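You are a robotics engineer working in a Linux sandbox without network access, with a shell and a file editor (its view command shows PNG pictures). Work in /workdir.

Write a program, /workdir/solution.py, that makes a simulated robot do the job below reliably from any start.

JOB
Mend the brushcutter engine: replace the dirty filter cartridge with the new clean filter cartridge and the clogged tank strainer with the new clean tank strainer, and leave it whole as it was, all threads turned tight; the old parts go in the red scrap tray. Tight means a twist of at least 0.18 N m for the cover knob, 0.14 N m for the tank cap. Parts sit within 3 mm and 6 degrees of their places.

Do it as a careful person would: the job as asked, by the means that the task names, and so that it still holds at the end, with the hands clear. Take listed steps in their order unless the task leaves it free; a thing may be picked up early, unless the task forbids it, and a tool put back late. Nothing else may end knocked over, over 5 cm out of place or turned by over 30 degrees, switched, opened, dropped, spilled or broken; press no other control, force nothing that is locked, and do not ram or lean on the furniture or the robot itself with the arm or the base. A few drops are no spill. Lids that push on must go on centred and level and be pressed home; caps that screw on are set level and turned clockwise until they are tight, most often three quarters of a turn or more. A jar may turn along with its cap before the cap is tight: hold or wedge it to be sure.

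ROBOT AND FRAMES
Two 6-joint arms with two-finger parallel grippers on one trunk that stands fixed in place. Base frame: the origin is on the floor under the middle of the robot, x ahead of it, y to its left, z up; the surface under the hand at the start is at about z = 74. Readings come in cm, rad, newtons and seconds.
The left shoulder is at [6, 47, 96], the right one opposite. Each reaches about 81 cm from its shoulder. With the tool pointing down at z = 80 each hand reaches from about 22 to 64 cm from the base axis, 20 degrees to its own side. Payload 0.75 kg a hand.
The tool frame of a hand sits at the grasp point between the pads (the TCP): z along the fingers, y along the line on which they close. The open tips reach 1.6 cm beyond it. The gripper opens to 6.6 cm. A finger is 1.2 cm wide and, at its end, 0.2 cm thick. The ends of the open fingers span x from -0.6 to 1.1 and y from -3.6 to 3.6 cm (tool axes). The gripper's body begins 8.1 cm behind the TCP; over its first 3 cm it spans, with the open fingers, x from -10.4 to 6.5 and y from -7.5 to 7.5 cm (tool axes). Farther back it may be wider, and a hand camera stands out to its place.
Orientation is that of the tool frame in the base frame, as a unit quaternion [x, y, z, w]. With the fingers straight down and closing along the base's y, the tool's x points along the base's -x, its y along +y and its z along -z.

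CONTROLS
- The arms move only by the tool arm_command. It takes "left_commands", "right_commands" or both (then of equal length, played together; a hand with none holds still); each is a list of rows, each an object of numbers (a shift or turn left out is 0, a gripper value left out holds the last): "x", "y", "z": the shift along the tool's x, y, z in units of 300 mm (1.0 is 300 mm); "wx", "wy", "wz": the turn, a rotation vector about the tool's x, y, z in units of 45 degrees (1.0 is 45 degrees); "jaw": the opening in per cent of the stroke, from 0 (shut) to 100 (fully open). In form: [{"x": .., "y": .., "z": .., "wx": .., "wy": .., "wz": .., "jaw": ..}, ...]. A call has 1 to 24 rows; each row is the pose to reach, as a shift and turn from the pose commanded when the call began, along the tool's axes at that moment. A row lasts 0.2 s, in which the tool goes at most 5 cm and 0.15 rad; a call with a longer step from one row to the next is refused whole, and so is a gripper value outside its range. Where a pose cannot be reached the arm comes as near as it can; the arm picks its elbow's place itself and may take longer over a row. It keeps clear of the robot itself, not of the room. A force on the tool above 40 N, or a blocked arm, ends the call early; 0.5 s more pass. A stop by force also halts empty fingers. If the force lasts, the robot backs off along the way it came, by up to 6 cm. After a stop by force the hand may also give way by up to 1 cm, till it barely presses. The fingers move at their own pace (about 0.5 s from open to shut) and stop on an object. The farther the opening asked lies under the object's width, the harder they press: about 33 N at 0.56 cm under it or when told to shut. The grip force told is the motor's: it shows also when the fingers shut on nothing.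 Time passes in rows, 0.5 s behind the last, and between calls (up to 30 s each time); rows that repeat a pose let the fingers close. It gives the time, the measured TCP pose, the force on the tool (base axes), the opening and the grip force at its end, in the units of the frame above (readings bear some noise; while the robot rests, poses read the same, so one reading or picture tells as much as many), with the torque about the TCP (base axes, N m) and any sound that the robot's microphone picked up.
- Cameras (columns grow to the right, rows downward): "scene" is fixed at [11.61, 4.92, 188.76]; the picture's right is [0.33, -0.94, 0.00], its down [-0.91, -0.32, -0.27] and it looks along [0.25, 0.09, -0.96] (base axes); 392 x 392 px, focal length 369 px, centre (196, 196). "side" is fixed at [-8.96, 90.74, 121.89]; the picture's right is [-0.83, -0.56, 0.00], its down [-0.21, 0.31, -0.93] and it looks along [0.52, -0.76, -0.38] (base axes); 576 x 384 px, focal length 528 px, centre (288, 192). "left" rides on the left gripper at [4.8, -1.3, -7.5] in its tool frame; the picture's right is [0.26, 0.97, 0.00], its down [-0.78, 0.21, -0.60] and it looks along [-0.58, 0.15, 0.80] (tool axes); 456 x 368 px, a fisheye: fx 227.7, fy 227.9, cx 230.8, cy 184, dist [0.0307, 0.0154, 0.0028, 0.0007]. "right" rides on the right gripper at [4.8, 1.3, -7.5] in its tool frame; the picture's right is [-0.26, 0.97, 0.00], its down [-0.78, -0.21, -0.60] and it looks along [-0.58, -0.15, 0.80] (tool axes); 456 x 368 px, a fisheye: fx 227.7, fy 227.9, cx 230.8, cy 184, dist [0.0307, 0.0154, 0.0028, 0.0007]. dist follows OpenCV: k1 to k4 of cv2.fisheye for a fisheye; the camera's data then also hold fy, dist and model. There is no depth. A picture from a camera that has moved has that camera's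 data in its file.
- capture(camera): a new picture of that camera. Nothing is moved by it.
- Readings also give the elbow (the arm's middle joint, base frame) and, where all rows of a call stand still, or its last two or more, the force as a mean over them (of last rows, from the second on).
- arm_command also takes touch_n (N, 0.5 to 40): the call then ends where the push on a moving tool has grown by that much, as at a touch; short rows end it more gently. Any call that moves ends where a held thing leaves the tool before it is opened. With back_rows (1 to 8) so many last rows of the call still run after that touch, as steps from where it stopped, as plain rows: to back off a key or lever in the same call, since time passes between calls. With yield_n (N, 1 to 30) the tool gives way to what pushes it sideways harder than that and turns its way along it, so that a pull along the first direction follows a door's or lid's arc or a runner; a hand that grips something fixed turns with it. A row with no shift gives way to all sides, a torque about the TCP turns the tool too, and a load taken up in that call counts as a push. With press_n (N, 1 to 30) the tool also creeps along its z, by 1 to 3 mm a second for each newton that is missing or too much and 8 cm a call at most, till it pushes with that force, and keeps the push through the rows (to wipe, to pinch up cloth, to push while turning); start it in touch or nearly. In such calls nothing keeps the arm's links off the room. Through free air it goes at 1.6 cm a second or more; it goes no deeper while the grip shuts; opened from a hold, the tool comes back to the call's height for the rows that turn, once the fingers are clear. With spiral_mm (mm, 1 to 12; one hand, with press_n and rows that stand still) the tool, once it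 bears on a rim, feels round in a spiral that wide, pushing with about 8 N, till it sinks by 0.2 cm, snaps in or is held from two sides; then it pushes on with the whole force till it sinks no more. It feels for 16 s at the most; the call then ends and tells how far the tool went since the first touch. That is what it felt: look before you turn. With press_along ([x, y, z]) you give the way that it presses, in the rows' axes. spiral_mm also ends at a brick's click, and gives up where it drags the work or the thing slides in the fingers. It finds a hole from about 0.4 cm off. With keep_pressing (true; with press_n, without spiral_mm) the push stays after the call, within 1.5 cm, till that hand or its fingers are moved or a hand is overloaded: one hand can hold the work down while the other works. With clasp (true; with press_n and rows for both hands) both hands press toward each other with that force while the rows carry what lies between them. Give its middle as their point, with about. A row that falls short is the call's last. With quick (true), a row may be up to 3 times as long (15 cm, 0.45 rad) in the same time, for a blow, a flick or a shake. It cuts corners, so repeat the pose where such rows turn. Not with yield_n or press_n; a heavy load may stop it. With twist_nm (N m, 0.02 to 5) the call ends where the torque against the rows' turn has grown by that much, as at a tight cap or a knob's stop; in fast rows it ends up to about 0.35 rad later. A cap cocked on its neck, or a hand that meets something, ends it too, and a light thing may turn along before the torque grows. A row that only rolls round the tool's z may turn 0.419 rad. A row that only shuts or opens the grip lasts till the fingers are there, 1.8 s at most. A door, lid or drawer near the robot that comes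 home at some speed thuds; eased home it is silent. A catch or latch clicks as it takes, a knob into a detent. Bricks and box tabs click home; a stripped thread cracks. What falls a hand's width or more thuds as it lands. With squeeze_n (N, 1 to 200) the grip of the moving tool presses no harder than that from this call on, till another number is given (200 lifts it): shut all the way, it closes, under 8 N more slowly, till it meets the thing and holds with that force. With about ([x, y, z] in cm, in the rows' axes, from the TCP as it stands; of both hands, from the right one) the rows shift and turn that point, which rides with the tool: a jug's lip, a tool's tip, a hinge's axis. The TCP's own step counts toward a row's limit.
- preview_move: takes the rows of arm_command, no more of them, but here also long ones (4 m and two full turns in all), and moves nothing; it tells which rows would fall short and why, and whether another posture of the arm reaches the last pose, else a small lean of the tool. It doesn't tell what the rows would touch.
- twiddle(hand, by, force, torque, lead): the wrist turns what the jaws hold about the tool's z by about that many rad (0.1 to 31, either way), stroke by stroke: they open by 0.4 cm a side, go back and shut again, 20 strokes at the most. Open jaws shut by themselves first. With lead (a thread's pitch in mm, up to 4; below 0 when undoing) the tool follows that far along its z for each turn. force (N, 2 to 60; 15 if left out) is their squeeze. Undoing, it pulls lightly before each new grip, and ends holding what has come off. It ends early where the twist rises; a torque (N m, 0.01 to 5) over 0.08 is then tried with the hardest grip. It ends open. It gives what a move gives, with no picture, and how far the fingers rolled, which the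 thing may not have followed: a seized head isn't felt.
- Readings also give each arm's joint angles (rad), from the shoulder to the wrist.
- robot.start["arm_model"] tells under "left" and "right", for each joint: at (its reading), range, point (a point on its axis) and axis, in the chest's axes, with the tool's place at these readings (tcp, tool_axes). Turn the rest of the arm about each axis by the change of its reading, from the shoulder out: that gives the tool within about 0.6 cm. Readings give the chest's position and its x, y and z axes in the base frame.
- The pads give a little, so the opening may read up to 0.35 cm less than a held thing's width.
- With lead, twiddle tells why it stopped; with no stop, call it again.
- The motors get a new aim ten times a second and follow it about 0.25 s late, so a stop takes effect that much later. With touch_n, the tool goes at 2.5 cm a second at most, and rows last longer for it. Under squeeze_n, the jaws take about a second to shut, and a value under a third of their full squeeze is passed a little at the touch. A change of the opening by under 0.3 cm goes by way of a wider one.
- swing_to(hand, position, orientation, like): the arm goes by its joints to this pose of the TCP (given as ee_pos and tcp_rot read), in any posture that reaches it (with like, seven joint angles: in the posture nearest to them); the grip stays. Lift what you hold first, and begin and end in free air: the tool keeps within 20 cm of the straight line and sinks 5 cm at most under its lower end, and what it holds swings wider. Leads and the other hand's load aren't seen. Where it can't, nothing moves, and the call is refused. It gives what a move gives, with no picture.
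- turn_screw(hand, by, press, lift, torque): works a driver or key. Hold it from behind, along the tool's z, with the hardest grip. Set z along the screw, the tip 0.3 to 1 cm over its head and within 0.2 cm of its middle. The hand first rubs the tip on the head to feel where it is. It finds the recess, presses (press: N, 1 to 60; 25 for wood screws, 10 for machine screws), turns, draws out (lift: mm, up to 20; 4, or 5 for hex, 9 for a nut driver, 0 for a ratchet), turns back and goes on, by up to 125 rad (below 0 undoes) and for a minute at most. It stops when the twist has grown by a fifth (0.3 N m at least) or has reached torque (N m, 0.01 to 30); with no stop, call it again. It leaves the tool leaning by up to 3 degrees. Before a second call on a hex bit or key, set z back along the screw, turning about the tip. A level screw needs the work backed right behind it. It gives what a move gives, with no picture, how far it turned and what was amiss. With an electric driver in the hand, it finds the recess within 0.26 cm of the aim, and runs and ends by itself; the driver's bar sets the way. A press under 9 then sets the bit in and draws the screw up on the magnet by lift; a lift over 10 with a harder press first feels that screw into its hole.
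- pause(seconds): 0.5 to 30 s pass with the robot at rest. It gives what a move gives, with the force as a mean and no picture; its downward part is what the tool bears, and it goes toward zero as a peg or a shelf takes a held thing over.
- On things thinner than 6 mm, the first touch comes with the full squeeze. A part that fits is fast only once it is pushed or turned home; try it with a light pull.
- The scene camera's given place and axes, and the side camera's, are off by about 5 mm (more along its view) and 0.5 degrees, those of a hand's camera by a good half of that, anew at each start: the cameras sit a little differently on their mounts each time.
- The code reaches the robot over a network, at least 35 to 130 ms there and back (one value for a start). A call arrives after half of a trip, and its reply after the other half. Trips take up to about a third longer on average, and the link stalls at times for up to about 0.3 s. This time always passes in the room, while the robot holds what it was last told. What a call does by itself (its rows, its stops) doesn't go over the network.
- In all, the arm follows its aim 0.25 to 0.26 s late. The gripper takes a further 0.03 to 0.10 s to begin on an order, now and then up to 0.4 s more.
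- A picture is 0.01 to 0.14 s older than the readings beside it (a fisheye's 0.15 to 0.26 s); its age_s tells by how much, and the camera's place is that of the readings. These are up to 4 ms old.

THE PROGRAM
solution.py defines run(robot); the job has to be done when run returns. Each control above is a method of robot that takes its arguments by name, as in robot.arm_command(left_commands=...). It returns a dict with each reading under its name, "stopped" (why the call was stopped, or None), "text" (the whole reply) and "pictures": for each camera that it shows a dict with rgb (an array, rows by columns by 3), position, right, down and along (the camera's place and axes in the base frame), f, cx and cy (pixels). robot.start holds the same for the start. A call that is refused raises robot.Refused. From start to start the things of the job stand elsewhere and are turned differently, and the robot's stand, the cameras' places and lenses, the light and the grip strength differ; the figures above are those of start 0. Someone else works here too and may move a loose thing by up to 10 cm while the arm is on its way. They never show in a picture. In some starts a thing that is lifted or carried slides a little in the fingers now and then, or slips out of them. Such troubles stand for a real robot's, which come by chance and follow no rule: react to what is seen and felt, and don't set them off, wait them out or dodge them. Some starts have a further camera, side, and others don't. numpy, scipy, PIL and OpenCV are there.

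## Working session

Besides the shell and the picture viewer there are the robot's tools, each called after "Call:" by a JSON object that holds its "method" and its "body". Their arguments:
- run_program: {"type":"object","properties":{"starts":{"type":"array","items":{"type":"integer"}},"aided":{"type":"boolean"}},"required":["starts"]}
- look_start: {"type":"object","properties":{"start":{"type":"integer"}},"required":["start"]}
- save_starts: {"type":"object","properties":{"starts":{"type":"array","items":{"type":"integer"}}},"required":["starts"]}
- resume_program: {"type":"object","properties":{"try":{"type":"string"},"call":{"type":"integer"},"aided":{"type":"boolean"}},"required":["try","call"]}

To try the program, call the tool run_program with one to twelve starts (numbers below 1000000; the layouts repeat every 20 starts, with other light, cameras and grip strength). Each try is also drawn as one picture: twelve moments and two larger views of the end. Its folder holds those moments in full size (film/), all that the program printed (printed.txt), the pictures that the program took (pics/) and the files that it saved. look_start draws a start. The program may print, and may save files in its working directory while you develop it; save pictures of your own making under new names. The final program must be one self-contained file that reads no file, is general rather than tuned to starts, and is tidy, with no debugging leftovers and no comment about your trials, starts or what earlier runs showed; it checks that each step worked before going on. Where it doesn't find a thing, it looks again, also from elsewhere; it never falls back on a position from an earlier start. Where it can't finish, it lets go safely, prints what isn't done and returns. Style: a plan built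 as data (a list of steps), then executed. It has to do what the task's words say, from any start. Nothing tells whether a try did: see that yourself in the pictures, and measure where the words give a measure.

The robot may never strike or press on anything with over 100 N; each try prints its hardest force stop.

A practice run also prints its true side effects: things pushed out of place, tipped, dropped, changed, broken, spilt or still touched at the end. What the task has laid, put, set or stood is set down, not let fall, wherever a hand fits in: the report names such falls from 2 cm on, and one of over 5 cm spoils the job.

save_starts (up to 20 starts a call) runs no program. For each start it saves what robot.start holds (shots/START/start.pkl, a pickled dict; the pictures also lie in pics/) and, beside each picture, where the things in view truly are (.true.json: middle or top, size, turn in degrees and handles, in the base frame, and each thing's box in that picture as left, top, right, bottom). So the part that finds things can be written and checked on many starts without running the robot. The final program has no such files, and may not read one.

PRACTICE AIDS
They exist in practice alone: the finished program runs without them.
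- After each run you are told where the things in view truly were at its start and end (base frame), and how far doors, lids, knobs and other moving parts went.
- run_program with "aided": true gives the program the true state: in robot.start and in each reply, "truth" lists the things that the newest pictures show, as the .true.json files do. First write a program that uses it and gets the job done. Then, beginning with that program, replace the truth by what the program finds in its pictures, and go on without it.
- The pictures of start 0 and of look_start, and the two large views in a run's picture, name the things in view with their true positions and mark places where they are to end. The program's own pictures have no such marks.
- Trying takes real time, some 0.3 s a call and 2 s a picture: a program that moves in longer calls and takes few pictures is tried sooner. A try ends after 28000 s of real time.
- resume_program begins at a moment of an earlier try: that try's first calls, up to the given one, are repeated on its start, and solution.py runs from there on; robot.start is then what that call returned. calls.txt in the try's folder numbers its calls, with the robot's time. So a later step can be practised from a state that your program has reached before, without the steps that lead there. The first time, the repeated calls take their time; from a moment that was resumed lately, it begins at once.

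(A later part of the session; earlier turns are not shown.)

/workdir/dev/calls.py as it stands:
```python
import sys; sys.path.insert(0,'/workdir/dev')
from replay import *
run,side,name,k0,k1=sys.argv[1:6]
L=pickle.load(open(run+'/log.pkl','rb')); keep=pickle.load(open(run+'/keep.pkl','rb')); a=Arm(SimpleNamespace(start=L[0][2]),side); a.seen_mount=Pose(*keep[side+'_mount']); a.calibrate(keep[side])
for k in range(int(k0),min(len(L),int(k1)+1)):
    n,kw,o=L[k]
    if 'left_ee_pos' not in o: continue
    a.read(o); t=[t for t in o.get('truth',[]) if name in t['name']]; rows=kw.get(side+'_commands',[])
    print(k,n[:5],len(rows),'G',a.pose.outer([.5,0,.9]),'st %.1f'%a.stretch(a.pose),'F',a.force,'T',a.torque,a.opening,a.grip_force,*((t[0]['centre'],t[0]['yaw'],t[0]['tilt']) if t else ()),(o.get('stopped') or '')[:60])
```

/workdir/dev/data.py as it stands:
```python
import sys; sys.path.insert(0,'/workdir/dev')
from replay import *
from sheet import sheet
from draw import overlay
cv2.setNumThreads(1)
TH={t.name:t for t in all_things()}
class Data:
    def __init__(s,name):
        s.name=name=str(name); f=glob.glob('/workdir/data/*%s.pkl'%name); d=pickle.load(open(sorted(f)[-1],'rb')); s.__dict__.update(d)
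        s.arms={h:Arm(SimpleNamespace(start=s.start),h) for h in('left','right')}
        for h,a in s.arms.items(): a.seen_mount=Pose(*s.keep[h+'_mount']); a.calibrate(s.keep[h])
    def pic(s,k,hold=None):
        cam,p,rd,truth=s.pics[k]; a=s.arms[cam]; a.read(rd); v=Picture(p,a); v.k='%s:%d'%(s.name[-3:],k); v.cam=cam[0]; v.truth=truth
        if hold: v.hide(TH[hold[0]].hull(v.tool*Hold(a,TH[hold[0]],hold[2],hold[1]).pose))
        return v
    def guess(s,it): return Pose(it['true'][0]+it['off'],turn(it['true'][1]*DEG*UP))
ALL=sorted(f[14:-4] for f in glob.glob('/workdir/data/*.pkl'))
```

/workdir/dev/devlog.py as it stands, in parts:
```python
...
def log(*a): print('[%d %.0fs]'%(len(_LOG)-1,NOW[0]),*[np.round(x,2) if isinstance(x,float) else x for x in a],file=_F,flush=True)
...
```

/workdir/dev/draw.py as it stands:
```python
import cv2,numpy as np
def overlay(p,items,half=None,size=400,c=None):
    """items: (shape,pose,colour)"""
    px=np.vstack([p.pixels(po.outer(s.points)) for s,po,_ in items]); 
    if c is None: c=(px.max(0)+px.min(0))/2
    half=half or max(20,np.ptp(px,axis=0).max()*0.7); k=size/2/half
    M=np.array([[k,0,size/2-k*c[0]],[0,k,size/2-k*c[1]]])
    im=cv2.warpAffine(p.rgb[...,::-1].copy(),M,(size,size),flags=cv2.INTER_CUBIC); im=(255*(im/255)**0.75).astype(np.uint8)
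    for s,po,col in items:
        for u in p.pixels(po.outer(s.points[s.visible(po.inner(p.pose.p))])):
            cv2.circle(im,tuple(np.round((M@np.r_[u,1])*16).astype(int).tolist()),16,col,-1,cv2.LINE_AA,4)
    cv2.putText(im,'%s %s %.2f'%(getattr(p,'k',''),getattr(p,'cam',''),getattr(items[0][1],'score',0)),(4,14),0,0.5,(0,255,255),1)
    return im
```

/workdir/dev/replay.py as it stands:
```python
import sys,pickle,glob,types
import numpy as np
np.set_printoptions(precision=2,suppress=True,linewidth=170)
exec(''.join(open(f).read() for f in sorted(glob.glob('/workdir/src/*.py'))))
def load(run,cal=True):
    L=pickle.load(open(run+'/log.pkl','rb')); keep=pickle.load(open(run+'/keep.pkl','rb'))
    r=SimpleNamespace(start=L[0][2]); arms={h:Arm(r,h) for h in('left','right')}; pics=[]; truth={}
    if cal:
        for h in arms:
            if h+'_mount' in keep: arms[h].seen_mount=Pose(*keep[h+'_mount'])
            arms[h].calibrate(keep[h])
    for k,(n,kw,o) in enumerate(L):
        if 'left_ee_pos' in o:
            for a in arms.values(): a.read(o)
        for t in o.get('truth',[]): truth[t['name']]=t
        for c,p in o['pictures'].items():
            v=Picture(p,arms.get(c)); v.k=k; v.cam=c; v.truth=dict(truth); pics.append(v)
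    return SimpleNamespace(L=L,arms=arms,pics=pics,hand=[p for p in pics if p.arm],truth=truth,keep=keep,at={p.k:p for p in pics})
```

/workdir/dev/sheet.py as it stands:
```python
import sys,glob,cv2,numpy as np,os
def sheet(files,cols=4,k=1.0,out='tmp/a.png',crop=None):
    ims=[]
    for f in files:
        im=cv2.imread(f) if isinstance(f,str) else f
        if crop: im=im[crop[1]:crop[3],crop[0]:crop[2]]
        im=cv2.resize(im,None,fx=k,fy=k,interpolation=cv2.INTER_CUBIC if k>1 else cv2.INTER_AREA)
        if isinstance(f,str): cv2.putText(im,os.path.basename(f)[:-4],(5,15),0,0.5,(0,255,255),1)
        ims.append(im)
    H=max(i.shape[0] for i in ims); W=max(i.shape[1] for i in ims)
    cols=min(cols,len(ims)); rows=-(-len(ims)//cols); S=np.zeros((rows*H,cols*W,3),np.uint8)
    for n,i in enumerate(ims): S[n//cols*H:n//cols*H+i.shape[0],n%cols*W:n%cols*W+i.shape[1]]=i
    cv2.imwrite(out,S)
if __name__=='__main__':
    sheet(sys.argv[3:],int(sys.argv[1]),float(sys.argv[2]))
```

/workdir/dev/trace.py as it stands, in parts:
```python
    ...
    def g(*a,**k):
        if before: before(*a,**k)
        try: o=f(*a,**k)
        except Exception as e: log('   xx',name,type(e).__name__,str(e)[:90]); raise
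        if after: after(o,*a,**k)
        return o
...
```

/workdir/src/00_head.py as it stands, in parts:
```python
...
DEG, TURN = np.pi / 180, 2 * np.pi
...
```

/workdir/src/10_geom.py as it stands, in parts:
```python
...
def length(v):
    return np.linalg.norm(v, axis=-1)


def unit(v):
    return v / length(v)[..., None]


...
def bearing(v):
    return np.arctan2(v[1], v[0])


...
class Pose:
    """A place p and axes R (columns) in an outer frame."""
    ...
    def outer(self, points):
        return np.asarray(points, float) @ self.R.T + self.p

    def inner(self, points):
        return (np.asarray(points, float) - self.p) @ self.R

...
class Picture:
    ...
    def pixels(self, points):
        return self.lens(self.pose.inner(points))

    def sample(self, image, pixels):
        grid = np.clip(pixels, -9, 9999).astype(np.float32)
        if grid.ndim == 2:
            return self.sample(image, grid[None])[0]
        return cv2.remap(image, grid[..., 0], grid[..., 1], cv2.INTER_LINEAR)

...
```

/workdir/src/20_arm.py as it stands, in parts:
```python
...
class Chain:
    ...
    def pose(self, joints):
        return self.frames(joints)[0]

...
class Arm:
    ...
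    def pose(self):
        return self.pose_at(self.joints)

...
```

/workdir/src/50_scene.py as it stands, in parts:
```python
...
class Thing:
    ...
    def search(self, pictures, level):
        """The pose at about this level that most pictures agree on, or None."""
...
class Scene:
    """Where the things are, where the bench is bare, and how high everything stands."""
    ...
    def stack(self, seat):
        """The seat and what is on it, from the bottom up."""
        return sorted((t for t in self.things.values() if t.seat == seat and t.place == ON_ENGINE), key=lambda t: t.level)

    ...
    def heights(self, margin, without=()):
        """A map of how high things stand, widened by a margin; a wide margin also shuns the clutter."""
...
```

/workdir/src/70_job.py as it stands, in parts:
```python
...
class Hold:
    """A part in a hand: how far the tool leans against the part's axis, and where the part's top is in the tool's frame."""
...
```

```bash
cd /workdir && cat > dev/puts.py <<'EOF'
import sys,re,numpy as np
np.set_printoptions(precision=2,suppress=True)
vec=lambda s:np.array(s.split(),float); out=[]
for run in sys.argv[2:]:
    cur=None
    for l in open(run+'/dev.txt'):
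        if m:=re.search(r' leg (\w+ \w+) (\w+) lean (\S+) .* -> (\S+)\+-\S+ (.*) \[',l): part,side,lean,sw,place=m.groups()
        if m:=re.search(r'hold .* err \[(.*?)\] tilt (\S+) (\S+)',l): herr=vec(m[1]); tilt=m[3]
        if m:=re.search(r'saw .* err \[(.*?)\]',l): berr=vec(m[1]); cur=None
        if 'xx' in l and cur: cur.append('FAIL'); cur=None
        if m:=re.search(r'approach \[(.*?)\] off \[(.*?)\]',l): goal,off=vec(m[1]),vec(m[2])
        if m:=re.search(r'\[(\d+) .*set down to (\S+)',l):
            r=goal[:2]-(6,47 if side=='left' else -47); r/=np.hypot(*r); B=np.array([r,(-r[1],r[0])]); level=float(m[2])
            cur=[part,run[-3:],m[1],side[0],lean,sw,'vis',B@(berr-herr)[:2],'t',tilt,'off',B@off[:2]]
            if sys.argv[1] in place: out.append(cur)
        if cur and (m:=re.search(r'lower (\w+) \[(.*?)\] F \[(.*?)\]',l)): p=vec(m[2]); cur+=['|',B@(p-goal)[:2],'h%.2f F%.0f'%(p[2]-level,vec(m[3])[2])]
for c in sorted(out,key=lambda c:c[0]): print(*c)
EOF
python3 dev/puts.py engine runs/010_start*; python3 dev/calls.py runs/010_start114 right knob 449 458
```

```text
clean cartridge 100 286 l 15 -10 vis [0.06 0.11] t 1 off [-0.06  0.  ] | [0.09 0.03] h-0.08 F9
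clean cartridge 102 380 r 20 0 vis [ 0.12 -0.09] t 1 off [0.05 0.05] | [0.02 0.02] h0.00 F11
clean cartridge 105 431 l 15 -10 vis [ 0.04 -0.02] t 1 off [-0.01 -0.08] | [0.04 0.03] h0.02 F10
clean cartridge 108 883 r 40 10 vis [ 0.08 -0.  ] t 1 off [-0.02  0.09] | [ 0.06 -0.05] h-0.03 F7 FAIL
clean cartridge 109 483 r 30 0 vis [ 0.06 -0.14] t 1 off [ 0.03 -0.06] | [0.03 0.03] h0.07 F8
clean cartridge 110 422 r 15 50 vis [0.05 0.05] t 0 off [ 0.08 -0.  ] | [ 0.07 -0.02] h-0.01 F9
clean cartridge 113 300 l 40 30 vis [0.01 0.12] t 0 off [-0.07 -0.04] | [ 0.03 -0.04] h-0.12 F8 FAIL
clean cartridge 113 398 r 15 30 vis [0.03 0.1 ] t 0 off [0.07 0.03] | [ 0.05 -0.01] h0.06 F10
clean cartridge 114 376 r 30 0 vis [ 0.02 -0.09] t 0 off [ 0.09 -0.04] | [ 0.17 -0.1 ] h0.18 F9
clean cartridge 115 395 l 40 40 vis [-0.08  0.07] t 1 off [ 0.04 -0.05] | [ 0.11 -0.04] h-0.09 F12 FAIL
clean cartridge 115 499 r 25 -20 vis [ 0.05 -0.06] t 0 off [-0.01 -0.05] | [ 0.12 -0.09] h0.98 F7 | [ 0.37 -0.02] h0.96 F11 | [ 0.53 -0.08] h0.74 F17 | [ 0.86 -0.24] h0.25 F15
clean cartridge 117 460 l 25 30 vis [0.13 0.11] t 0 off [-0.05  0.06] | [ 0.07 -0.07] h0.02 F9
clean cartridge 118 434 r 20 0 vis [ 0.13 -0.15] t 1 off [ 0.02 -0.08] | [0.05 0.06] h0.06 F9
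clean cartridge 119 257 l 20 -20 vis [0.05 0.05] t 0 off [-0.02  0.  ] | [ 0.07 -0.07] h-0.09 F9
clean strainer 105 927 l 10 -10 vis [0.04 0.04] t 1 off [ 0.02 -0.01] | [ 0.07 -0.06] h0.07 F16 FAIL
clean strainer 109 900 l 10 0 vis [-0.05  0.1 ] t 1 off [ 0.02 -0.06] | [-0.01 -0.1 ] h0.01 F6 FAIL
clean strainer 110 817 l 10 0 vis [0.04 0.18] t 1 off [0.09 0.01] | [0.05 0.02] h0.02 F6 FAIL
clean strainer 113 823 l 10 -20 vis [-0.03  0.13] t 1 off [-0.05  0.01] | [0.09 0.07] h0.00 F10 FAIL
clean strainer 115 925 l 10 -20 vis [0.08 0.03] t 0 off [ 0.02 -0.07] | [0.04 0.04] h0.04 F7 FAIL
clean strainer 115 1028 l 10 -20 vis [0.04 0.09] t 1 off [0.03 0.02] | [0.02 0.1 ] h0.05 F11 FAIL
clean strainer 117 895 l 10 -30 vis [-0.07 -0.08] t 0 off [0.04 0.03] | [ 0.05 -0.02] h0.05 F8
clean strainer 118 902 l 25 0 vis [-0.01  0.  ] t 0 off [ 0.04 -0.03] | [ 0.09 -0.08] h-0.06 F16
clean strainer 119 614 l 10 -20 vis [-0.04  0.03] t 1 off [-0.05  0.05] | [ 0.06 -0.03] h-0.05 F14 FAIL
cover knob 100 376 r 10 0 vis [ 0.06 -0.03] t 0 off [-0.01 -0.04] | [ 0.01 -0.19] h0.67 F6 | [-0.01 -0.08] h-0.12 F12
cover knob 102 458 r 25 0 vis [-0.04 -0.01] t 1 off [0.01 0.02] | [ 0.01 -0.01] h-0.10 F9
cover knob 105 520 l 20 0 vis [0.37 0.11] t 4 off [-0.08 -0.03] | [ 0.02 -0.01] h1.02 F6 | [0.31 0.04] h0.98 F12 | [0.74 0.09] h0.84 F13 | [1.05 0.19] h0.62 F12 FAIL
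cover knob 105 609 l 30 -0 vis [-0.05  0.02] t 0 off [-0.02  0.01] | [ 0.09 -0.02] h-0.08 F6
cover knob 109 568 r 25 0 vis [-0.05 -0.08] t 1 off [ 0.01 -0.01] | [0.05 0.11] h-0.01 F11
cover knob 110 512 r 15 -0 vis [-0.03 -0.05] t 1 off [-0.03  0.04] | [ 0.03 -0.03] h-0.11 F10
cover knob 113 497 r 20 -0 vis [ 0.03 -0.09] t 0 off [-0.11 -0.02] | [ 0.33 -0.11] h0.69 F10 | [ 0.5  -0.11] h0.64 F9 | [ 0.6  -0.02] h-0.25 F12
cover knob 114 454 r 30 0 vis [ 0.06 -0.02] t 0 off [ 0.07 -0.02] | [0.2  0.02] h1.00 F7 | [ 0.43 -0.05] h0.96 F12 | [ 0.75 -0.04] h0.86 F11 | [ 1.17 -0.13] h0.38 F10 FAIL
cover knob 115 593 r 25 0 vis [-0.06  0.03] t 1 off [ 0.03 -0.06] | [ 0.02 -0.06] h0.04 F10
cover knob 117 544 l 35 0 vis [-0.16  0.02] t 1 off [0.01 0.01] | [ 0.11 -0.02] h-0.10 F11
cover knob 118 508 r 30 0 vis [-0.01 -0.06] t 1 off [-0.   -0.04] | [ 0.04 -0.03] h0.00 F12
cover knob 119 344 r 0 -0 vis [-0.    0.11] t 0 off [-0.17 -0.04] | [0.02 0.07] h-0.02 F8
filter cover 100 329 r 10 0 vis [0.   0.05] t 1 off [-0.06 -0.12] | [0.04 0.08] h-0.12 F13
filter cover 102 416 r 20 0 vis [-0.09 -0.03] t 1 off [-0.03  0.09] | [-0.01 -0.05] h-0.02 F9
filter cover 105 471 r 25 0 vis [ 0.11 -0.13] t 0 off [0.01 0.08] | [-0.01  0.18] h1.02 F12 | [0.02 0.17] h0.21 F6
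filter cover 109 522 r 25 0 vis [-0.04 -0.01] t 0 off [-0.01 -0.05] | [ 0.04 -0.05] h3.16 F7 | [0.11 0.02] h1.22 F6 | [0.2  0.02] h0.05 F10
filter cover 110 464 r 15 0 vis [ 0.19 -0.05] t 5 off [0.05 0.04] | [0.09 0.03] h2.95 F7 | [ 0.05 -0.03] h-0.14 F6
filter cover 113 441 r 15 0 vis [-0.05  0.04] t 1 off [0.  0.1] | [0.03 0.01] h3.09 F8 | [ 0.03 -0.07] h0.06 F9
filter cover 114 414 r 25 0 vis [ 0.01 -0.09] t 1 off [-0.05  0.01] | [-0.02  0.01] h1.77 F6 | [ 0.01 -0.01] h0.22 F8
filter cover 115 546 r 20 0 vis [-0.03  0.06] t 0 off [0.04 0.03] | [ 0.08 -0.02] h0.00 F7
filter cover 117 502 r 30 0 vis [ 0.11 -0.09] t 1 off [ 0.   -0.08] | [0.12 0.05] h3.22 F8 | [0.06 0.1 ] h0.12 F12
filter cover 118 470 r 25 0 vis [-0.02 -0.03] t 1 off [0.01 0.06] | [0.13 0.06] h3.20 F7 | [-0.04 -0.02] h0.92 F8 | [ 0.1  -0.06] h0.10 F12
filter cover 119 292 r 10 0 vis [-0.01  0.01] t 0 off [0.01 0.04] | [0.18 0.03] h-0.03 F7
tank cap 117 939 l 0 -0 vis [ 0.04 -0.  ] t 1 off [0.03 0.02] | [0.1  0.05] h0.07 F8
tank cap 118 938 l 0 -0 vis [ 0.04 -0.03] t 1 off [-0.03  0.01] | [-0.11  0.11] h-0.03 F6
449 arm_c 2 G [48.69 -1.91 94.23] st 54.5 F [-3.6 -3.9  0.4] T [-0.08  0.14 -0.04] 3.08 22.5 [48.0, -2.2, 93.6] -69.0 0 
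450 pause 0 G [48.71 -1.9  94.23] st 54.5 F [-3.  -3.3 -0.5] T [-0.06  0.12 -0.02] 3.08 22.2 [48.0, -2.2, 93.6] -69.0 0 
452 arm_c 3 G [48.45 -2.   93.92] st 54.4 F [ 1.8  2.8 -0.5] T [ 0.11 -0.06 -0.01] 3.08 22.1 [47.8, -2.3, 93.3] -69.0 0 
453 arm_c 3 G [48.5  -1.84 93.28] st 54.3 F [-0.4 -1.9  1.3] T [-0.06 -0.03  0.05] 3.08 22.6 [47.8, -2.1, 92.7] -69.0 0 
454 arm_c 3 G [48.53 -1.83 93.  ] st 54.2 F [0.6 0.8 1.7] T [-0.12  0.06  0.02] 3.08 22.9 [47.8, -2.1, 92.4] -69.0 0 
455 arm_c 1 G [48.49 -1.85 92.65] st 54.1 F [ 0.5 -0.4  1.5] T [-0.13  0.07  0.03] 3.08 22.1 [47.8, -2.1, 92.0] -69.0 0 
456 arm_c 1 G [48.53 -1.8  92.53] st 54.0 F [-0.1  0.1  2.8] T [-0.11  0.09  0.  ] 3.08 22.7 [47.9, -2.1, 91.9] -69.0 0 
457 arm_c 1 G [48.6  -1.71 92.53] st 54.0 F [-1.2 -0.3  6.7] T [-0.16  0.1  -0.02] 3.08 22.2 [47.9, -2.0, 91.9] -69.0 1 
458 arm_c 14 G [48.67 -1.69 92.54] st 53.9 F [-5.1 -5.2  4.6] T [ 0.02 -0.01 -0.02] 3.08 22.4 [48.0, -2.0, 91.9] -69.0 1 
```

```bash
cd /workdir && python3 - <<'EOF'
import pickle,glob,collections,re
for run in sorted(glob.glob('runs/010_*')):
    L=pickle.load(open(run+'/log.pkl','rb')); C=collections.OrderedDict()
    for k,(n,kw,o) in enumerate(L[1:],1):
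        for l in o['text'].split('\n'):
            if not re.match(r'(t:|left_|right_|chest|left joints allow|right joints allow|taken)',l) and l.strip(): C.setdefault(re.sub(r'-?[\d.]+','#',l)[:200],[]).append((k,l))
    print(run)
    for a,b in C.items():
        if 'torque grew' not in a: print('   ',len(b),b[0][0],b[0][1][:300])
EOF
python3 dev/calls.py runs/010_start100 right clogged 595 604
```

```text
runs/010_start100
    54 600 right hand out of reach, approached as far as the arm can: row 3 (row 3: the arm would meet the robot's body; short by 0.7 cm and 0.0 rad)
runs/010_start102
runs/010_start105
runs/010_start108
runs/010_start109
runs/010_start110
runs/010_start113
runs/010_start114
    1 464 heard: thud
runs/010_start115
runs/010_start117
runs/010_start118
runs/010_start119
595 arm_c 0 G [ 27.63 -47.94 105.53] st 37.2 F [-1.1 -0.3  0.2] T [-0.01  0.02  0.  ] 6.62 0.0 [23.3, -5.5, 76.1] -131.0 0 
596 arm_c 16 G [22.97 -5.44 82.29] st 45.9 F [-2.3 -3.5 -0.6] T [ 0.05 -0.01 -0.03] 6.62 0.0 [23.3, -5.5, 76.1] -131.0 0 
597 pause 0 G [22.98 -5.39 82.3 ] st 45.9 F [-1.7 -3.8 -0.4] T [ 0.1   0.02 -0.05] 6.62 0.1 [23.3, -5.5, 76.1] -131.0 0 
598 pause 0 G [22.99 -5.39 82.28] st 45.9 F [-0.8 -3.9  0.1] T [ 0.04  0.04 -0.04] 6.62 0.0 [23.3, -5.5, 76.1] -131.0 0 
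600 arm_c 6 G [22.97 -5.33 80.48] st 45.7 F [ 0.6 -1.7  1.3] T [-0.13 -0.01  0.01] 6.62 0.1 [23.3, -5.5, 76.1] -131.0 0 
601 arm_c 5 G [22.96 -5.35 80.45] st 45.7 F [ 0.7 -0.9  1.6] T [-0.14  0.    0.02] 6.62 0.1 [23.3, -5.5, 76.1] -131.0 0 
602 arm_c 5 G [22.95 -5.35 80.43] st 45.7 F [ 0.7 -0.2  1.4] T [-0.14  0.02  0.  ] 6.62 0.0 [23.3, -5.5, 76.1] -131.0 0 
603 arm_c 4 G [22.97 -5.37 80.45] st 45.7 F [ 0.1 -1.2  1.1] T [-0.1   0.02  0.  ] 6.62 0.0 [23.3, -5.5, 76.1] -131.0 0 
604 arm_c 5 G [22.96 -5.38 80.43] st 45.7 F [-0.6  0.7  1.3] T [-0.13  0.03 -0.01] 6.62 0.1 [23.3, -5.5, 76.1] -131.0 0 
```

View /workdir/runs/010_start100/film.png

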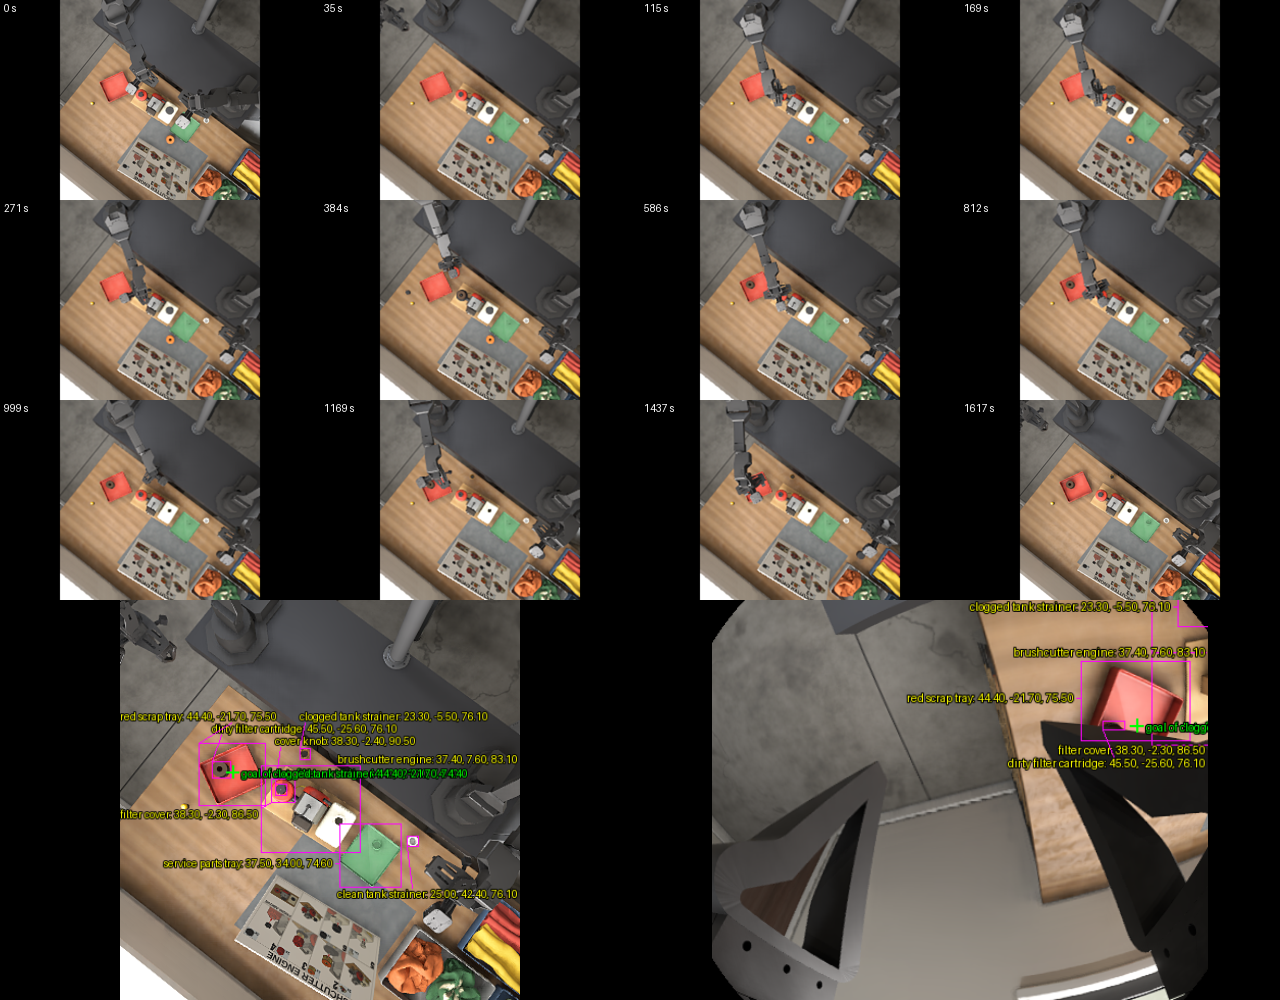

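```bash
cd /workdir && grep -h " leg " runs/010_start*/dev.txt | grep "on the bench" | sed 's/^\[[^]]*\]//' | sort | uniq | cut -c1-110; cat > tmp/v.py <<'EOF'
import sys; sys.path.insert(0,'dev')
from data import *
ims=[]
for n in ALL:
    k=pickle.load(open('runs/%s/keep.pkl'%n,'rb')); s=Scene(); s.known=True; s.bare=k['bare']; s.clutter=k['clutter']
    for a,b in k['things'].items(): s.things[a].pose=Pose(*b)
    h=s.heights(2); im=np.dstack([s.bare*160,np.clip((s.heights(.5)-73.5)*13,0,255),np.clip((h-74)*10,0,255)]).astype(np.uint8)
    im[::20,::2]=128; im[::2,10::20]=128
    im=im[50:190][::-1,::-1].copy(); cv2.putText(im,n[-3:],(3,12),0,.4,(255,255,255)); ims.append(im)
sheet(ims,4,1.6,out='tmp/b.png')
EOF
python3 tmp/v.py
```

```text
  leg clean cartridge left lean 0 sw 0+-0 -> -110+-0 on the bench [31.   1.  77.4]
  leg clean cartridge left lean 15 sw -10+-0 -> 80+-0 on the bench [35.  -1.  77.4]
  leg clean cartridge left lean 15 sw -30+-0 -> 90+-0 on the bench [29.  -3.  77.4]
  leg clean cartridge left lean 15 sw 0+-0 -> 50+-0 on the bench [31.  -1.  77.4]
  leg clean cartridge left lean 15 sw 0+-0 -> 60+-0 on the bench [31.  -1.  77.4]
  leg clean cartridge left lean 20 sw 10+-0 -> 70+-0 on the bench [31.   3.  77.4]
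  leg clogged strainer left lean 0 sw 0+-0 -> -20+-0 on the bench [23.  -5.  78.2]
  leg clogged strainer left lean 10 sw -20+-0 -> 10+-0 on the bench [31.  -3.  78.2]
  leg clogged strainer left lean 10 sw -20+-0 -> 50+-0 on the bench [31.   1.  78.2]
  leg clogged strainer left lean 10 sw -30+-0 -> 0+-0 on the bench [33.  -5.  78.2]
  leg clogged strainer left lean 10 sw 0+-0 -> 10+-0 on the bench [31.  -1.  78.2]
  leg clogged strainer left lean 10 sw 0+-0 -> 50+-0 on the bench [31.  -3.  78.2]
  leg clogged strainer left lean 20 sw 0+-0 -> 70+-0 on the bench [29.  -1.  78.2]
  leg clogged strainer left lean 25 sw -10+-0 -> 30+-0 on the bench [33.  -9.  78.2]
  leg clogged strainer left lean 30 sw 0+-0 -> 20+-0 on the bench [ 29.  -15.   78.2]
  leg cover knob left lean 20 sw 0+-40 -> 0+-0 on the bench [47.  61.  75.8]
  leg cover knob left lean 35 sw 0+-40 -> -10+-0 on the bench [37.  27.  75.8]
  leg cover knob left lean 35 sw 0+-40 -> 10+-0 on the bench [41.  55.  75.8]
  leg cover knob right lean 0 sw -0+-140 -> 0+-0 on the bench [ 29.  -21.   75.8]
  leg cover knob right lean 10 sw 0+-80 -> 0+-0 on the bench [ 59.  -35.   75.8]
  leg cover knob right lean 15 sw 0+-50 -> -20+-0 on the bench [ 31.  -21.   75.8]
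  leg cover knob right lean 20 sw -0+-60 -> 0+-0 on the bench [ 59.  -39.   75.8]
  leg cover knob right lean 25 sw 0+-40 -> 0+-0 on the bench [ 55.  -37.   75.8]
  leg cover knob right lean 25 sw 0+-40 -> 0+-0 on the bench [ 57.  -29.   75.8]
  leg cover knob right lean 25 sw 0+-50 -> -30+-0 on the bench [ 31.  -21.   75.8]
  leg cover knob right lean 30 sw 0+-40 -> 0+-0 on the bench [ 61.  -37.   75.8]
  leg cover knob right lean 30 sw 0+-50 -> -20+-0 on the bench [ 31.  -19.   75.8]
  leg filter cover right lean 10 sw 0+-0 -> 0+-0 on the bench [ 27.  -17.   80.1]
  leg filter cover right lean 10 sw 0+-0 -> 0+-0 on the bench [ 63.  -39.   80.1]
  leg filter cover right lean 15 sw 0+-0 -> 0+-0 on the bench [ 61.  -29.   80.1]
  leg filter cover right lean 15 sw 0+-0 -> 0+-0 on the bench [ 63.  -39.   80.1]
  leg filter cover right lean 20 sw 0+-0 -> -20+-0 on the bench [ 33.  -31.   80.1]
  leg filter cover right lean 25 sw 0+-0 -> -20+-0 on the bench [ 43.  -43.   80.1]
  leg filter cover right lean 25 sw 0+-0 -> 0+-0 on the bench [ 61.  -31.   80.1]
  leg filter cover right lean 25 sw 0+-0 -> 0+-0 on the bench [ 63.  -39.   80.1]
  leg filter cover right lean 25 sw 0+-0 -> 0+-0 on the bench [ 65.  -39.   80.1]
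  leg filter cover right lean 25 sw 0+-0 -> 0+-0 on the bench [33.  -9.  80.1]
  leg filter cover right lean 30 sw 0+-0 -> -30+-0 on the bench [ 37.  -29.   80.1]
  leg filter cover right lean 40 sw 0+-0 -> -10+-0 on the bench [ 39.  -27.   80.1]
  leg tank cap left lean 0 sw -0+-140 -> 0+-0 on the bench [37. 65. 77.]
  leg tank cap left lean 0 sw -0+-140 -> 0+-0 on the bench [41. 55. 77.]
  leg tank cap left lean 0 sw -0+-140 -> 0+-0 on the bench [41. 59. 77.]
  leg tank cap left lean 0 sw -0+-140 -> 0+-0 on the bench [45. 59. 77.]
```

View /workdir/tmp/b.png

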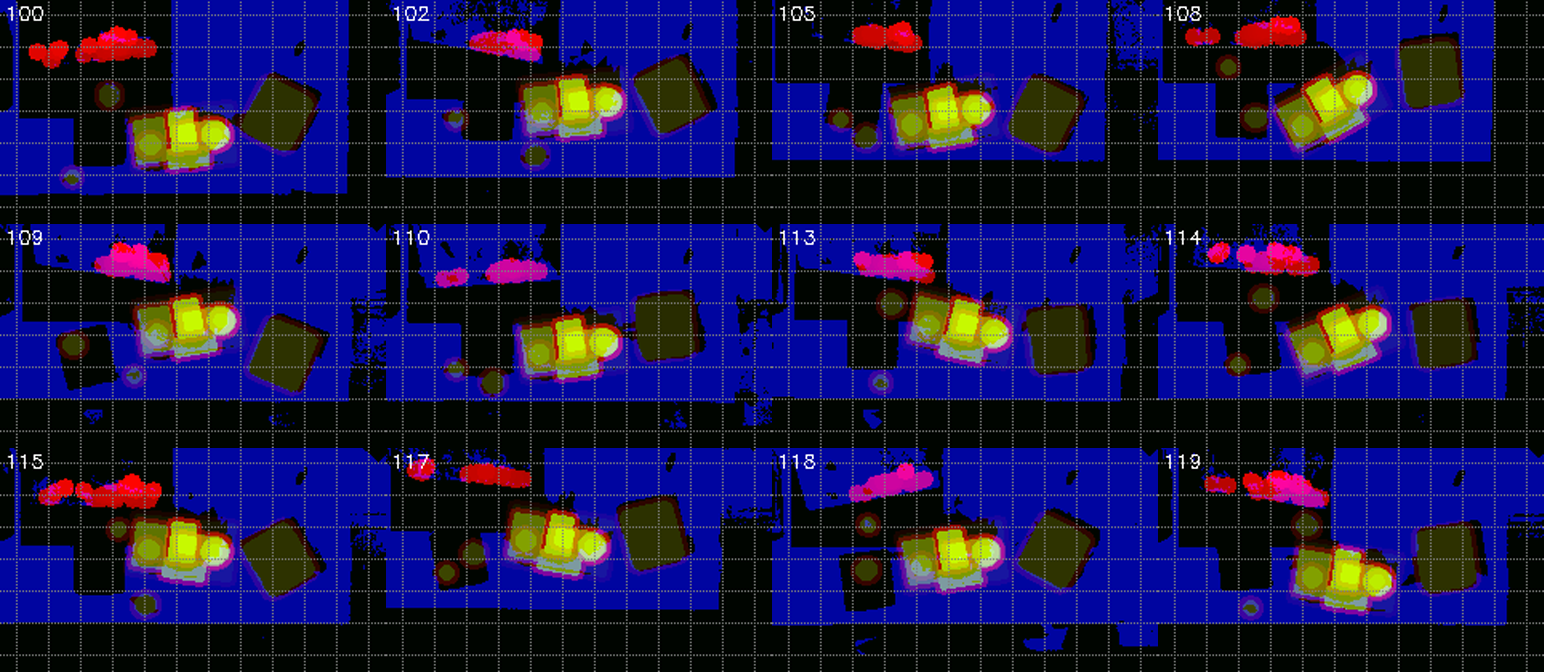

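```bash
cd /workdir && cat > tmp/v.py <<'EOF'
import sys; sys.path.insert(0,'dev')
from data import *
ims=[]
for n in ALL:
    k=pickle.load(open('runs/%s/keep.pkl'%n,'rb')); s=k['spots']; s=s[abs(s[:,2]-74)<.4]; print(n,len(s),np.sort(s[:,0])[:3],np.sort(s[:,1])[:3],np.sort(s[:,1])[-3:],k['things']['scrap tray'][0])
d=Data(118)
ims=[d.start['pictures']['scene']['rgb'][...,::-1]]+[d.pic(k).rgb[...,::-1] for k in (57,250,267,387,310)]
sheet(ims,3)
EOF
python3 tmp/v.py
```

```text
010_start100 221 [22.47 22.62 23.48] [-21.56 -21.27 -21.06] [59.27 61.51 62.54] [ 43.84 -21.37  76.87]
010_start102 82 [25.72 29.09 29.96] [-22.63 -22.18 -21.17] [36.52 45.31 57.34] [ 49.39 -23.29  76.9 ]
010_start105 210 [31.   38.35 42.01] [-29.66 -26.75 -24.06] [36.07 41.35 50.97] [ 43.71 -19.42  76.99]
010_start108 121 [32.07 32.39 36.06] [-23.2  -20.57 -19.23] [50.74 75.28 79.1 ] [ 56.46 -19.62  76.86]
010_start109 135 [26.24 30.4  35.47] [-22.94 -22.89 -22.36] [37.52 37.73 39.84] [ 38.99 -23.1   76.95]
010_start110 149 [24.8  36.17 36.5 ] [-42.78 -27.82 -27.46] [33.09 33.93 37.51] [ 47.58 -21.82  76.49]
010_start113 141 [28.01 30.74 35.79] [-24.59 -24.59 -23.18] [37.46 38.99 70.26] [ 43.46 -23.81  76.43]
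010_start114 116 [30.83 31.67 32.45] [-26.1  -22.17 -21.66] [40.07 54.42 67.4 ] [ 45.34 -23.25  76.12]
010_start115 171 [30.69 30.71 31.3 ] [-27.96 -25.04 -24.85] [40.83 45.47 45.47] [ 44.9  -21.85  76.95]
010_start117 137 [34.08 35.83 36.78] [-23.12 -21.63 -20.82] [44.01 52.23 81.67] [ 52.43 -17.82  76.87]
010_start118 112 [24.9  25.87 27.63] [-42.38 -40.69 -22.01] [46.13 50.76 57.66] [ 47.19 -22.87  77.01]
010_start119 235 [27.56 33.4  48.22] [-27.19 -24.95 -23.87] [39.56 40.24 41.35] [ 45.13 -24.66  76.9 ]
```

View /workdir/tmp/a.png

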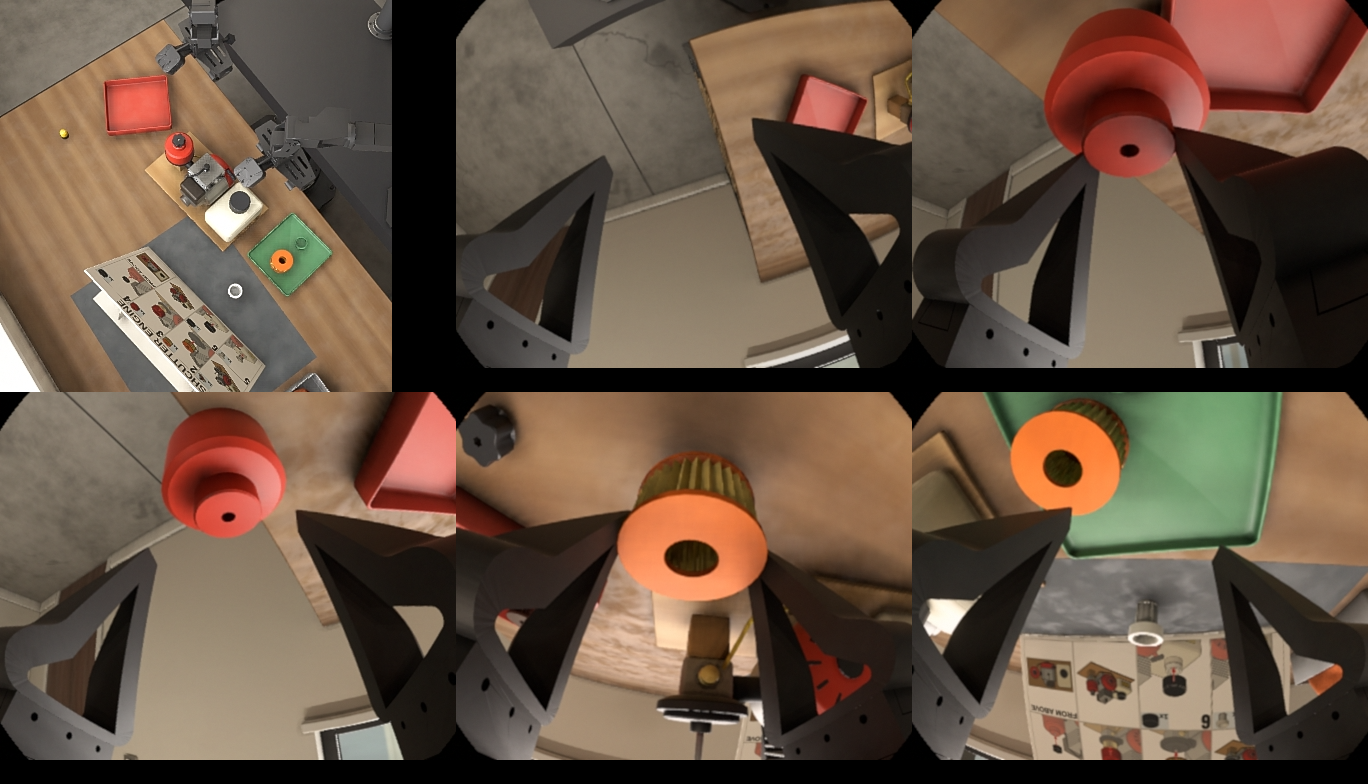

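```bash
cd /workdir && cat > tmp/v.py <<'EOF'
import sys; sys.path.insert(0,'dev')
from data import *
ims=[]
for n,k in [(105,500),(105,511),(117,541),(114,451),(118,505),(113,494),(110,461),(118,824)]:
    d=Data(n); it=min([i for i in d.items if i['kind']=='hold'],key=lambda i:abs(i['k']-k)); p=d.pic(it['k']); t=TH[it['name']]; g=p.tool*Hold(p.arm,t,it['hold'][2],it['hold'][1]).pose
    ims.append(overlay(p,[(t.shape,g,(0,255,0))],size=380,half=100))
sheet(ims,4)
EOF
python3 tmp/v.py; grep -h "hold" runs/010_start1*/dev.txt | awk '{t=$(NF-2); u=$(NF-1); if (u-t>1.8||t-u>1.8) print}' | cut -c1-120
```

```text
[339 512s]   hold [ 0.49 -0.   -0.17] lean 15.0 err [-0.58  0.14  0.03] tilt 0.3 3 None
[345 519s]   hold [ 0.47  0.   -0.14] lean 15.0 err [-0.46  0.16  0.01] tilt 0.7 3 None
[507 734s]   hold [0.74 0.02 0.14] lean 20.0 err [-0.03  0.19  0.03] tilt 0.4 3 None
[511 738s]   hold [0.75 0.02 0.12] lean 20.0 err [-0.06  0.17  0.01] tilt 0.3 4 None
[852 1287s]   hold [0.83 0.04 0.37] lean 25.0 err [-0.36  0.4  -0.01] tilt 3.8 7 None
[855 1290s]   hold [0.82 0.04 0.4 ] lean 25.0 err [-0.22  0.26  0.18] tilt 0.4 3 None
[591 886s]   hold [ 0.9  -0.04  0.8 ] lean 40.0 err [-0.7  -0.48 -0.32] tilt 0.5 3 None
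[677 1013s]   hold [-1.4  -0.4   0.64] lean 52.9 err [ 1.32 -0.02  0.49] tilt 18.2 1 None
[680 1018s]   hold [-1.4  -0.4   0.64] lean 52.9 err [ 0.68 -0.33 -0.06] tilt 0.5 18 None
[728 1077s]   hold [-0.28  0.71  0.67] lean 57.8 err [ 0.23  1.11 -3.21] tilt 58.4 54 None
[731 1081s]   hold [-0.31  0.9   0.7 ] lean 57.8 err [ 1.43  0.21 -3.28] tilt 57.8 54 None
[734 1087s]   hold [-0.34 -0.66  0.73] lean 57.8 err [-0.38  1.25 -3.22] tilt 58.0 54 None
[737 1092s]   hold [-0.32 -0.4   0.74] lean 57.8 err [ 0.67  0.08 -1.66] tilt 26.3 22 None
[740 1096s]   hold [-0.35 -0.13  0.76] lean 57.8 err [ 0.42  0.88 -2.97] tilt 49.9 46 None
[743 1100s]   hold [-0.37  0.83  0.79] lean 57.8 err [-0.46  1.25 -2.83] tilt 47.7 44 None
[746 1105s]   hold [-0.37  0.85  0.81] lean 57.8 err [ 1.13  0.62 -3.46] tilt 58.0 54 None
[749 1127s]   hold [-0.38  0.84  0.82] lean 57.8 err [ 1.18  0.59 -3.52] tilt 58.2 54 None
[752 1134s]   hold [-0.38  0.84  0.82] lean 57.8 err [-0.8   0.23 -0.6 ] tilt 0.3 5 None
[756 1138s]   hold [-0.38  0.84  0.82] lean 57.8 err [-0.76  0.25 -0.58] tilt 0.3 5 None
[297 444s]   hold [0.63 0.02 0.68] lean 25.0 err [-0.42 -0.51  0.03] tilt 0.1 2 None
[819 1208s]   hold [0.61 0.03 0.2 ] lean 15.2 err [ 0.02 -0.18  0.31] tilt 5.7 0 None
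[248 396s]   hold [ 0.51 -0.08  0.44] lean 3.7 err [-1.22 -0.62 -1.45] tilt 11.3 16 None
[457 698s]   hold [ 1.08 -0.    0.82] lean 15.0 err [-0.5  -0.57 -1.06] tilt 5.7 10 None
[461 702s]   hold [ 1.07 -0.02  0.75] lean 15.0 err [-0.37 -0.44 -0.56] tilt 0.5 5 None
[778 1177s]   hold [0.49 0.02 0.15] lean 4.1 err [-0.12 -0.48  0.18] tilt 4.0 1 None
[782 1182s]   hold [0.53 0.02 0.1 ] lean 4.1 err [-0.41 -0.49  0.08] tilt 0.2 4 None
[321 484s]   hold [ 0.58 -0.03  1.21] lean 30.0 err [-0.43 -0.21 -0.27] tilt 0.3 3 None
[324 487s]   hold [ 0.57 -0.03  1.24] lean 30.0 err [-0.46 -0.22 -0.24] tilt 0.4 3 None
[244 390s]   hold [ 0.74 -0.    0.63] lean 25.0 err [ 0.04  0.37 -0.44] tilt 0.7 4 None
[250 401s]   hold [0.76 0.04 0.61] lean 25.0 err [-0.04  0.39 -0.28] tilt 0.3 4 None
[256 407s]   hold [0.74 0.03 0.63] lean 25.0 err [ 0.04  0.38 -0.28] tilt 0.4 4 None
[180 332s]   hold [ 0.39 -0.05  0.28] lean 4.1 err [-0.08  0.08 -0.23] tilt 0.3 3 None
[526 882s]   hold [0.97 0.03 0.45] lean 30.0 err [-0.22  0.28  0.01] tilt 0.5 3 None
[530 891s]   hold [1.   0.04 0.37] lean 30.0 err [-0.28  0.79 -0.44] tilt 7.9 11 None
[533 894s]   hold [ 1.   -0.04  0.34] lean 30.0 err [-0.24  0.38 -0.01] tilt 0.4 3 None
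[565 938s]   hold [-0.1  -0.06  1.29] lean 4.6 err [ 0.58  0.23 -0.55] tilt 4.7 0 None
[571 945s]   hold [0.58 0.02 0.38] lean 4.6 err [-0.26  0.06  0.19] tilt 0.2 5 None
```

View /workdir/tmp/a.png

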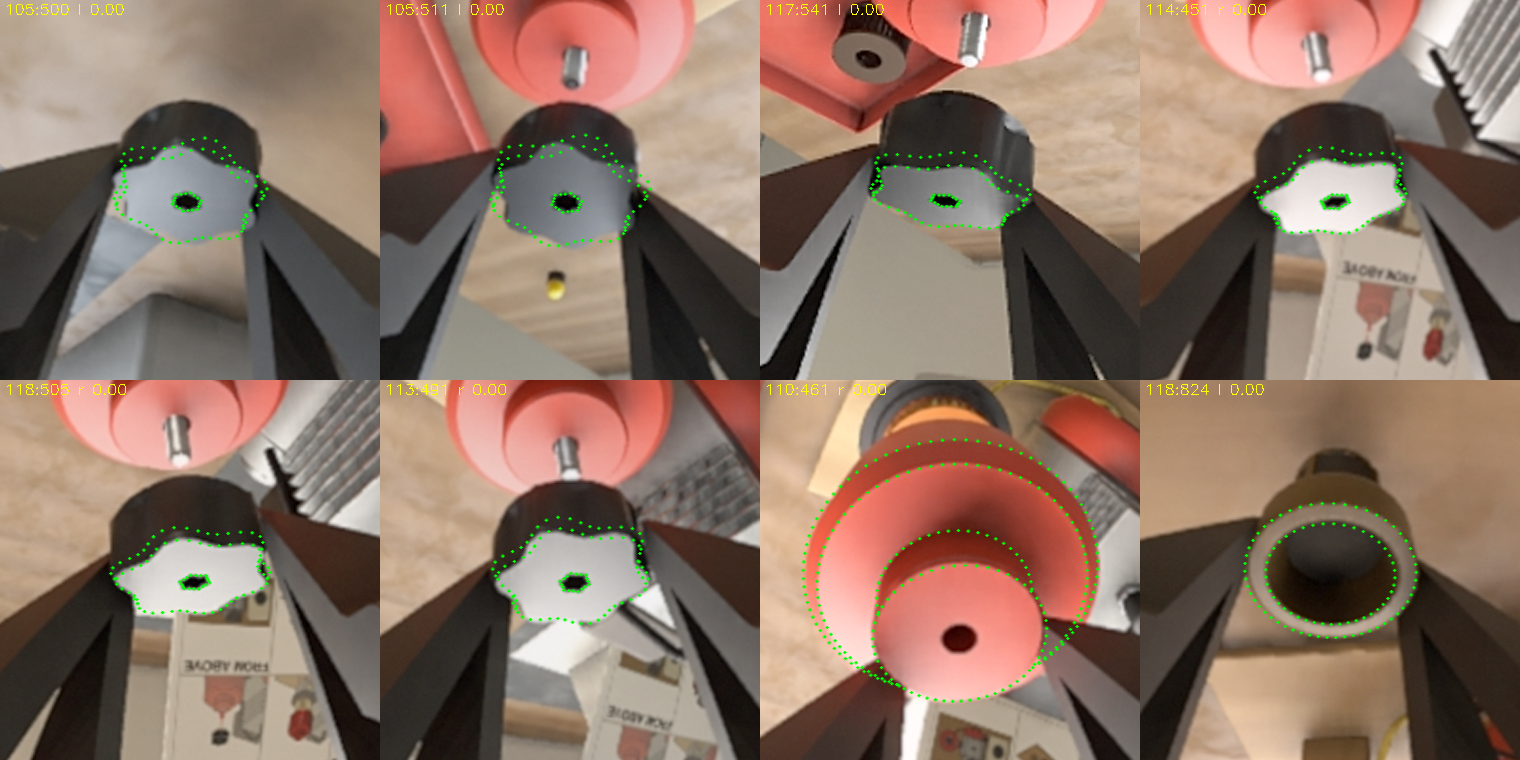

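```bash
cd /workdir && cat > tmp/v.py <<'EOF'
import sys; sys.path.insert(0,'dev')
from data import *
acc={}
for n in ALL:
    d=Data(n)
    for it in d.items:
        if it['kind']!='hold' or it['true'][2]>1: continue
        p=d.pic(it['k']); t=TH[it['name']]; g=p.tool*Hold(p.arm,t,it['hold'][2],it['hold'][1]).pose
        if g.tilt>1.5*DEG: continue
        e=g.inner(p.pose.p); a0=bearing(e); A=a0+np.linspace(-1.2,1.2,30)
        R=np.arange(0.5,4,0.025); Z=np.arange(0,-6.6,-.025)
        P=np.stack(np.broadcast_arrays(R[None,:,None]*np.cos(A),R[None,:,None]*np.sin(A),Z[:,None,None]),-1)
        px=p.pixels(g.outer(P)); tn=unit(np.gradient(px,axis=2)); gy,gx=np.gradient(p.colour,axis=(0,1))
        f=lambda im:p.sample(im,px.reshape(len(Z),-1,2)).reshape(len(Z),len(R),len(A),3)
        G=np.sqrt(length(f(gx)*tn[...,1:]-f(gy)*tn[...,:1])).mean(2)
        acc.setdefault(t.name.split()[1],[]).append(G)
ims=[]
for k,v in acc.items():
    m=np.mean(v,0); pk=np.argwhere(m==cv2.dilate(m,np.ones((9,9)))); pk=sorted(pk,key=lambda a:-m[tuple(a)])[:6]; print(k,len(v),[(round(R[j],2),round(Z[i],2),round(m[i,j],1)) for i,j in pk])
    ims.append(cv2.applyColorMap((255*m/m.max()).astype(np.uint8),cv2.COLORMAP_INFERNO))
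sheet(ims,5,2)
EOF
python3 tmp/v.py | sed 's/np.float64//g'
```

```text
knob 67 [((1.63), (-1.38), (7.7)), ((1.55), (0.0), (4.5)), ((1.33), (-0.08), (4.4)), ((0.5), (-4.12), (2.2)), ((0.5), (-4.38), (2.2)), ((1.63), (-5.38), (2.1))]
cover 43 [((1.7), (-0.05), (8.1)), ((3.23), (-1.62), (5.6)), ((3.63), (-6.0), (4.5)), ((3.63), (-2.02), (3.8)), ((1.8), (-1.55), (3.5)), ((0.5), (-1.25), (3.0))]
cartridge 82 [((0.98), (0.0), (8.7)), ((2.7), (0.0), (7.1)), ((2.7), (-3.4), (6.2)), ((2.65), (-1.9), (2.7)), ((1.35), (-5.62), (2.6)), ((1.28), (-5.75), (2.6))]
cap 32 [((2.63), (-2.8), (5.5)), ((2.63), (-0.25), (4.0)), ((2.4), (0.0), (3.8)), ((2.63), (-0.58), (3.8)), ((2.65), (-1.05), (3.5)), ((2.43), (-1.15), (2.3))]
strainer 61 [((1.33), (-0.02), (7.3)), ((1.1), (-4.15), (5.8)), ((1.7), (0.0), (5.7)), ((1.7), (-1.28), (5.2)), ((0.7), (-1.12), (3.9)), ((0.5), (-2.3), (3.6))]
```

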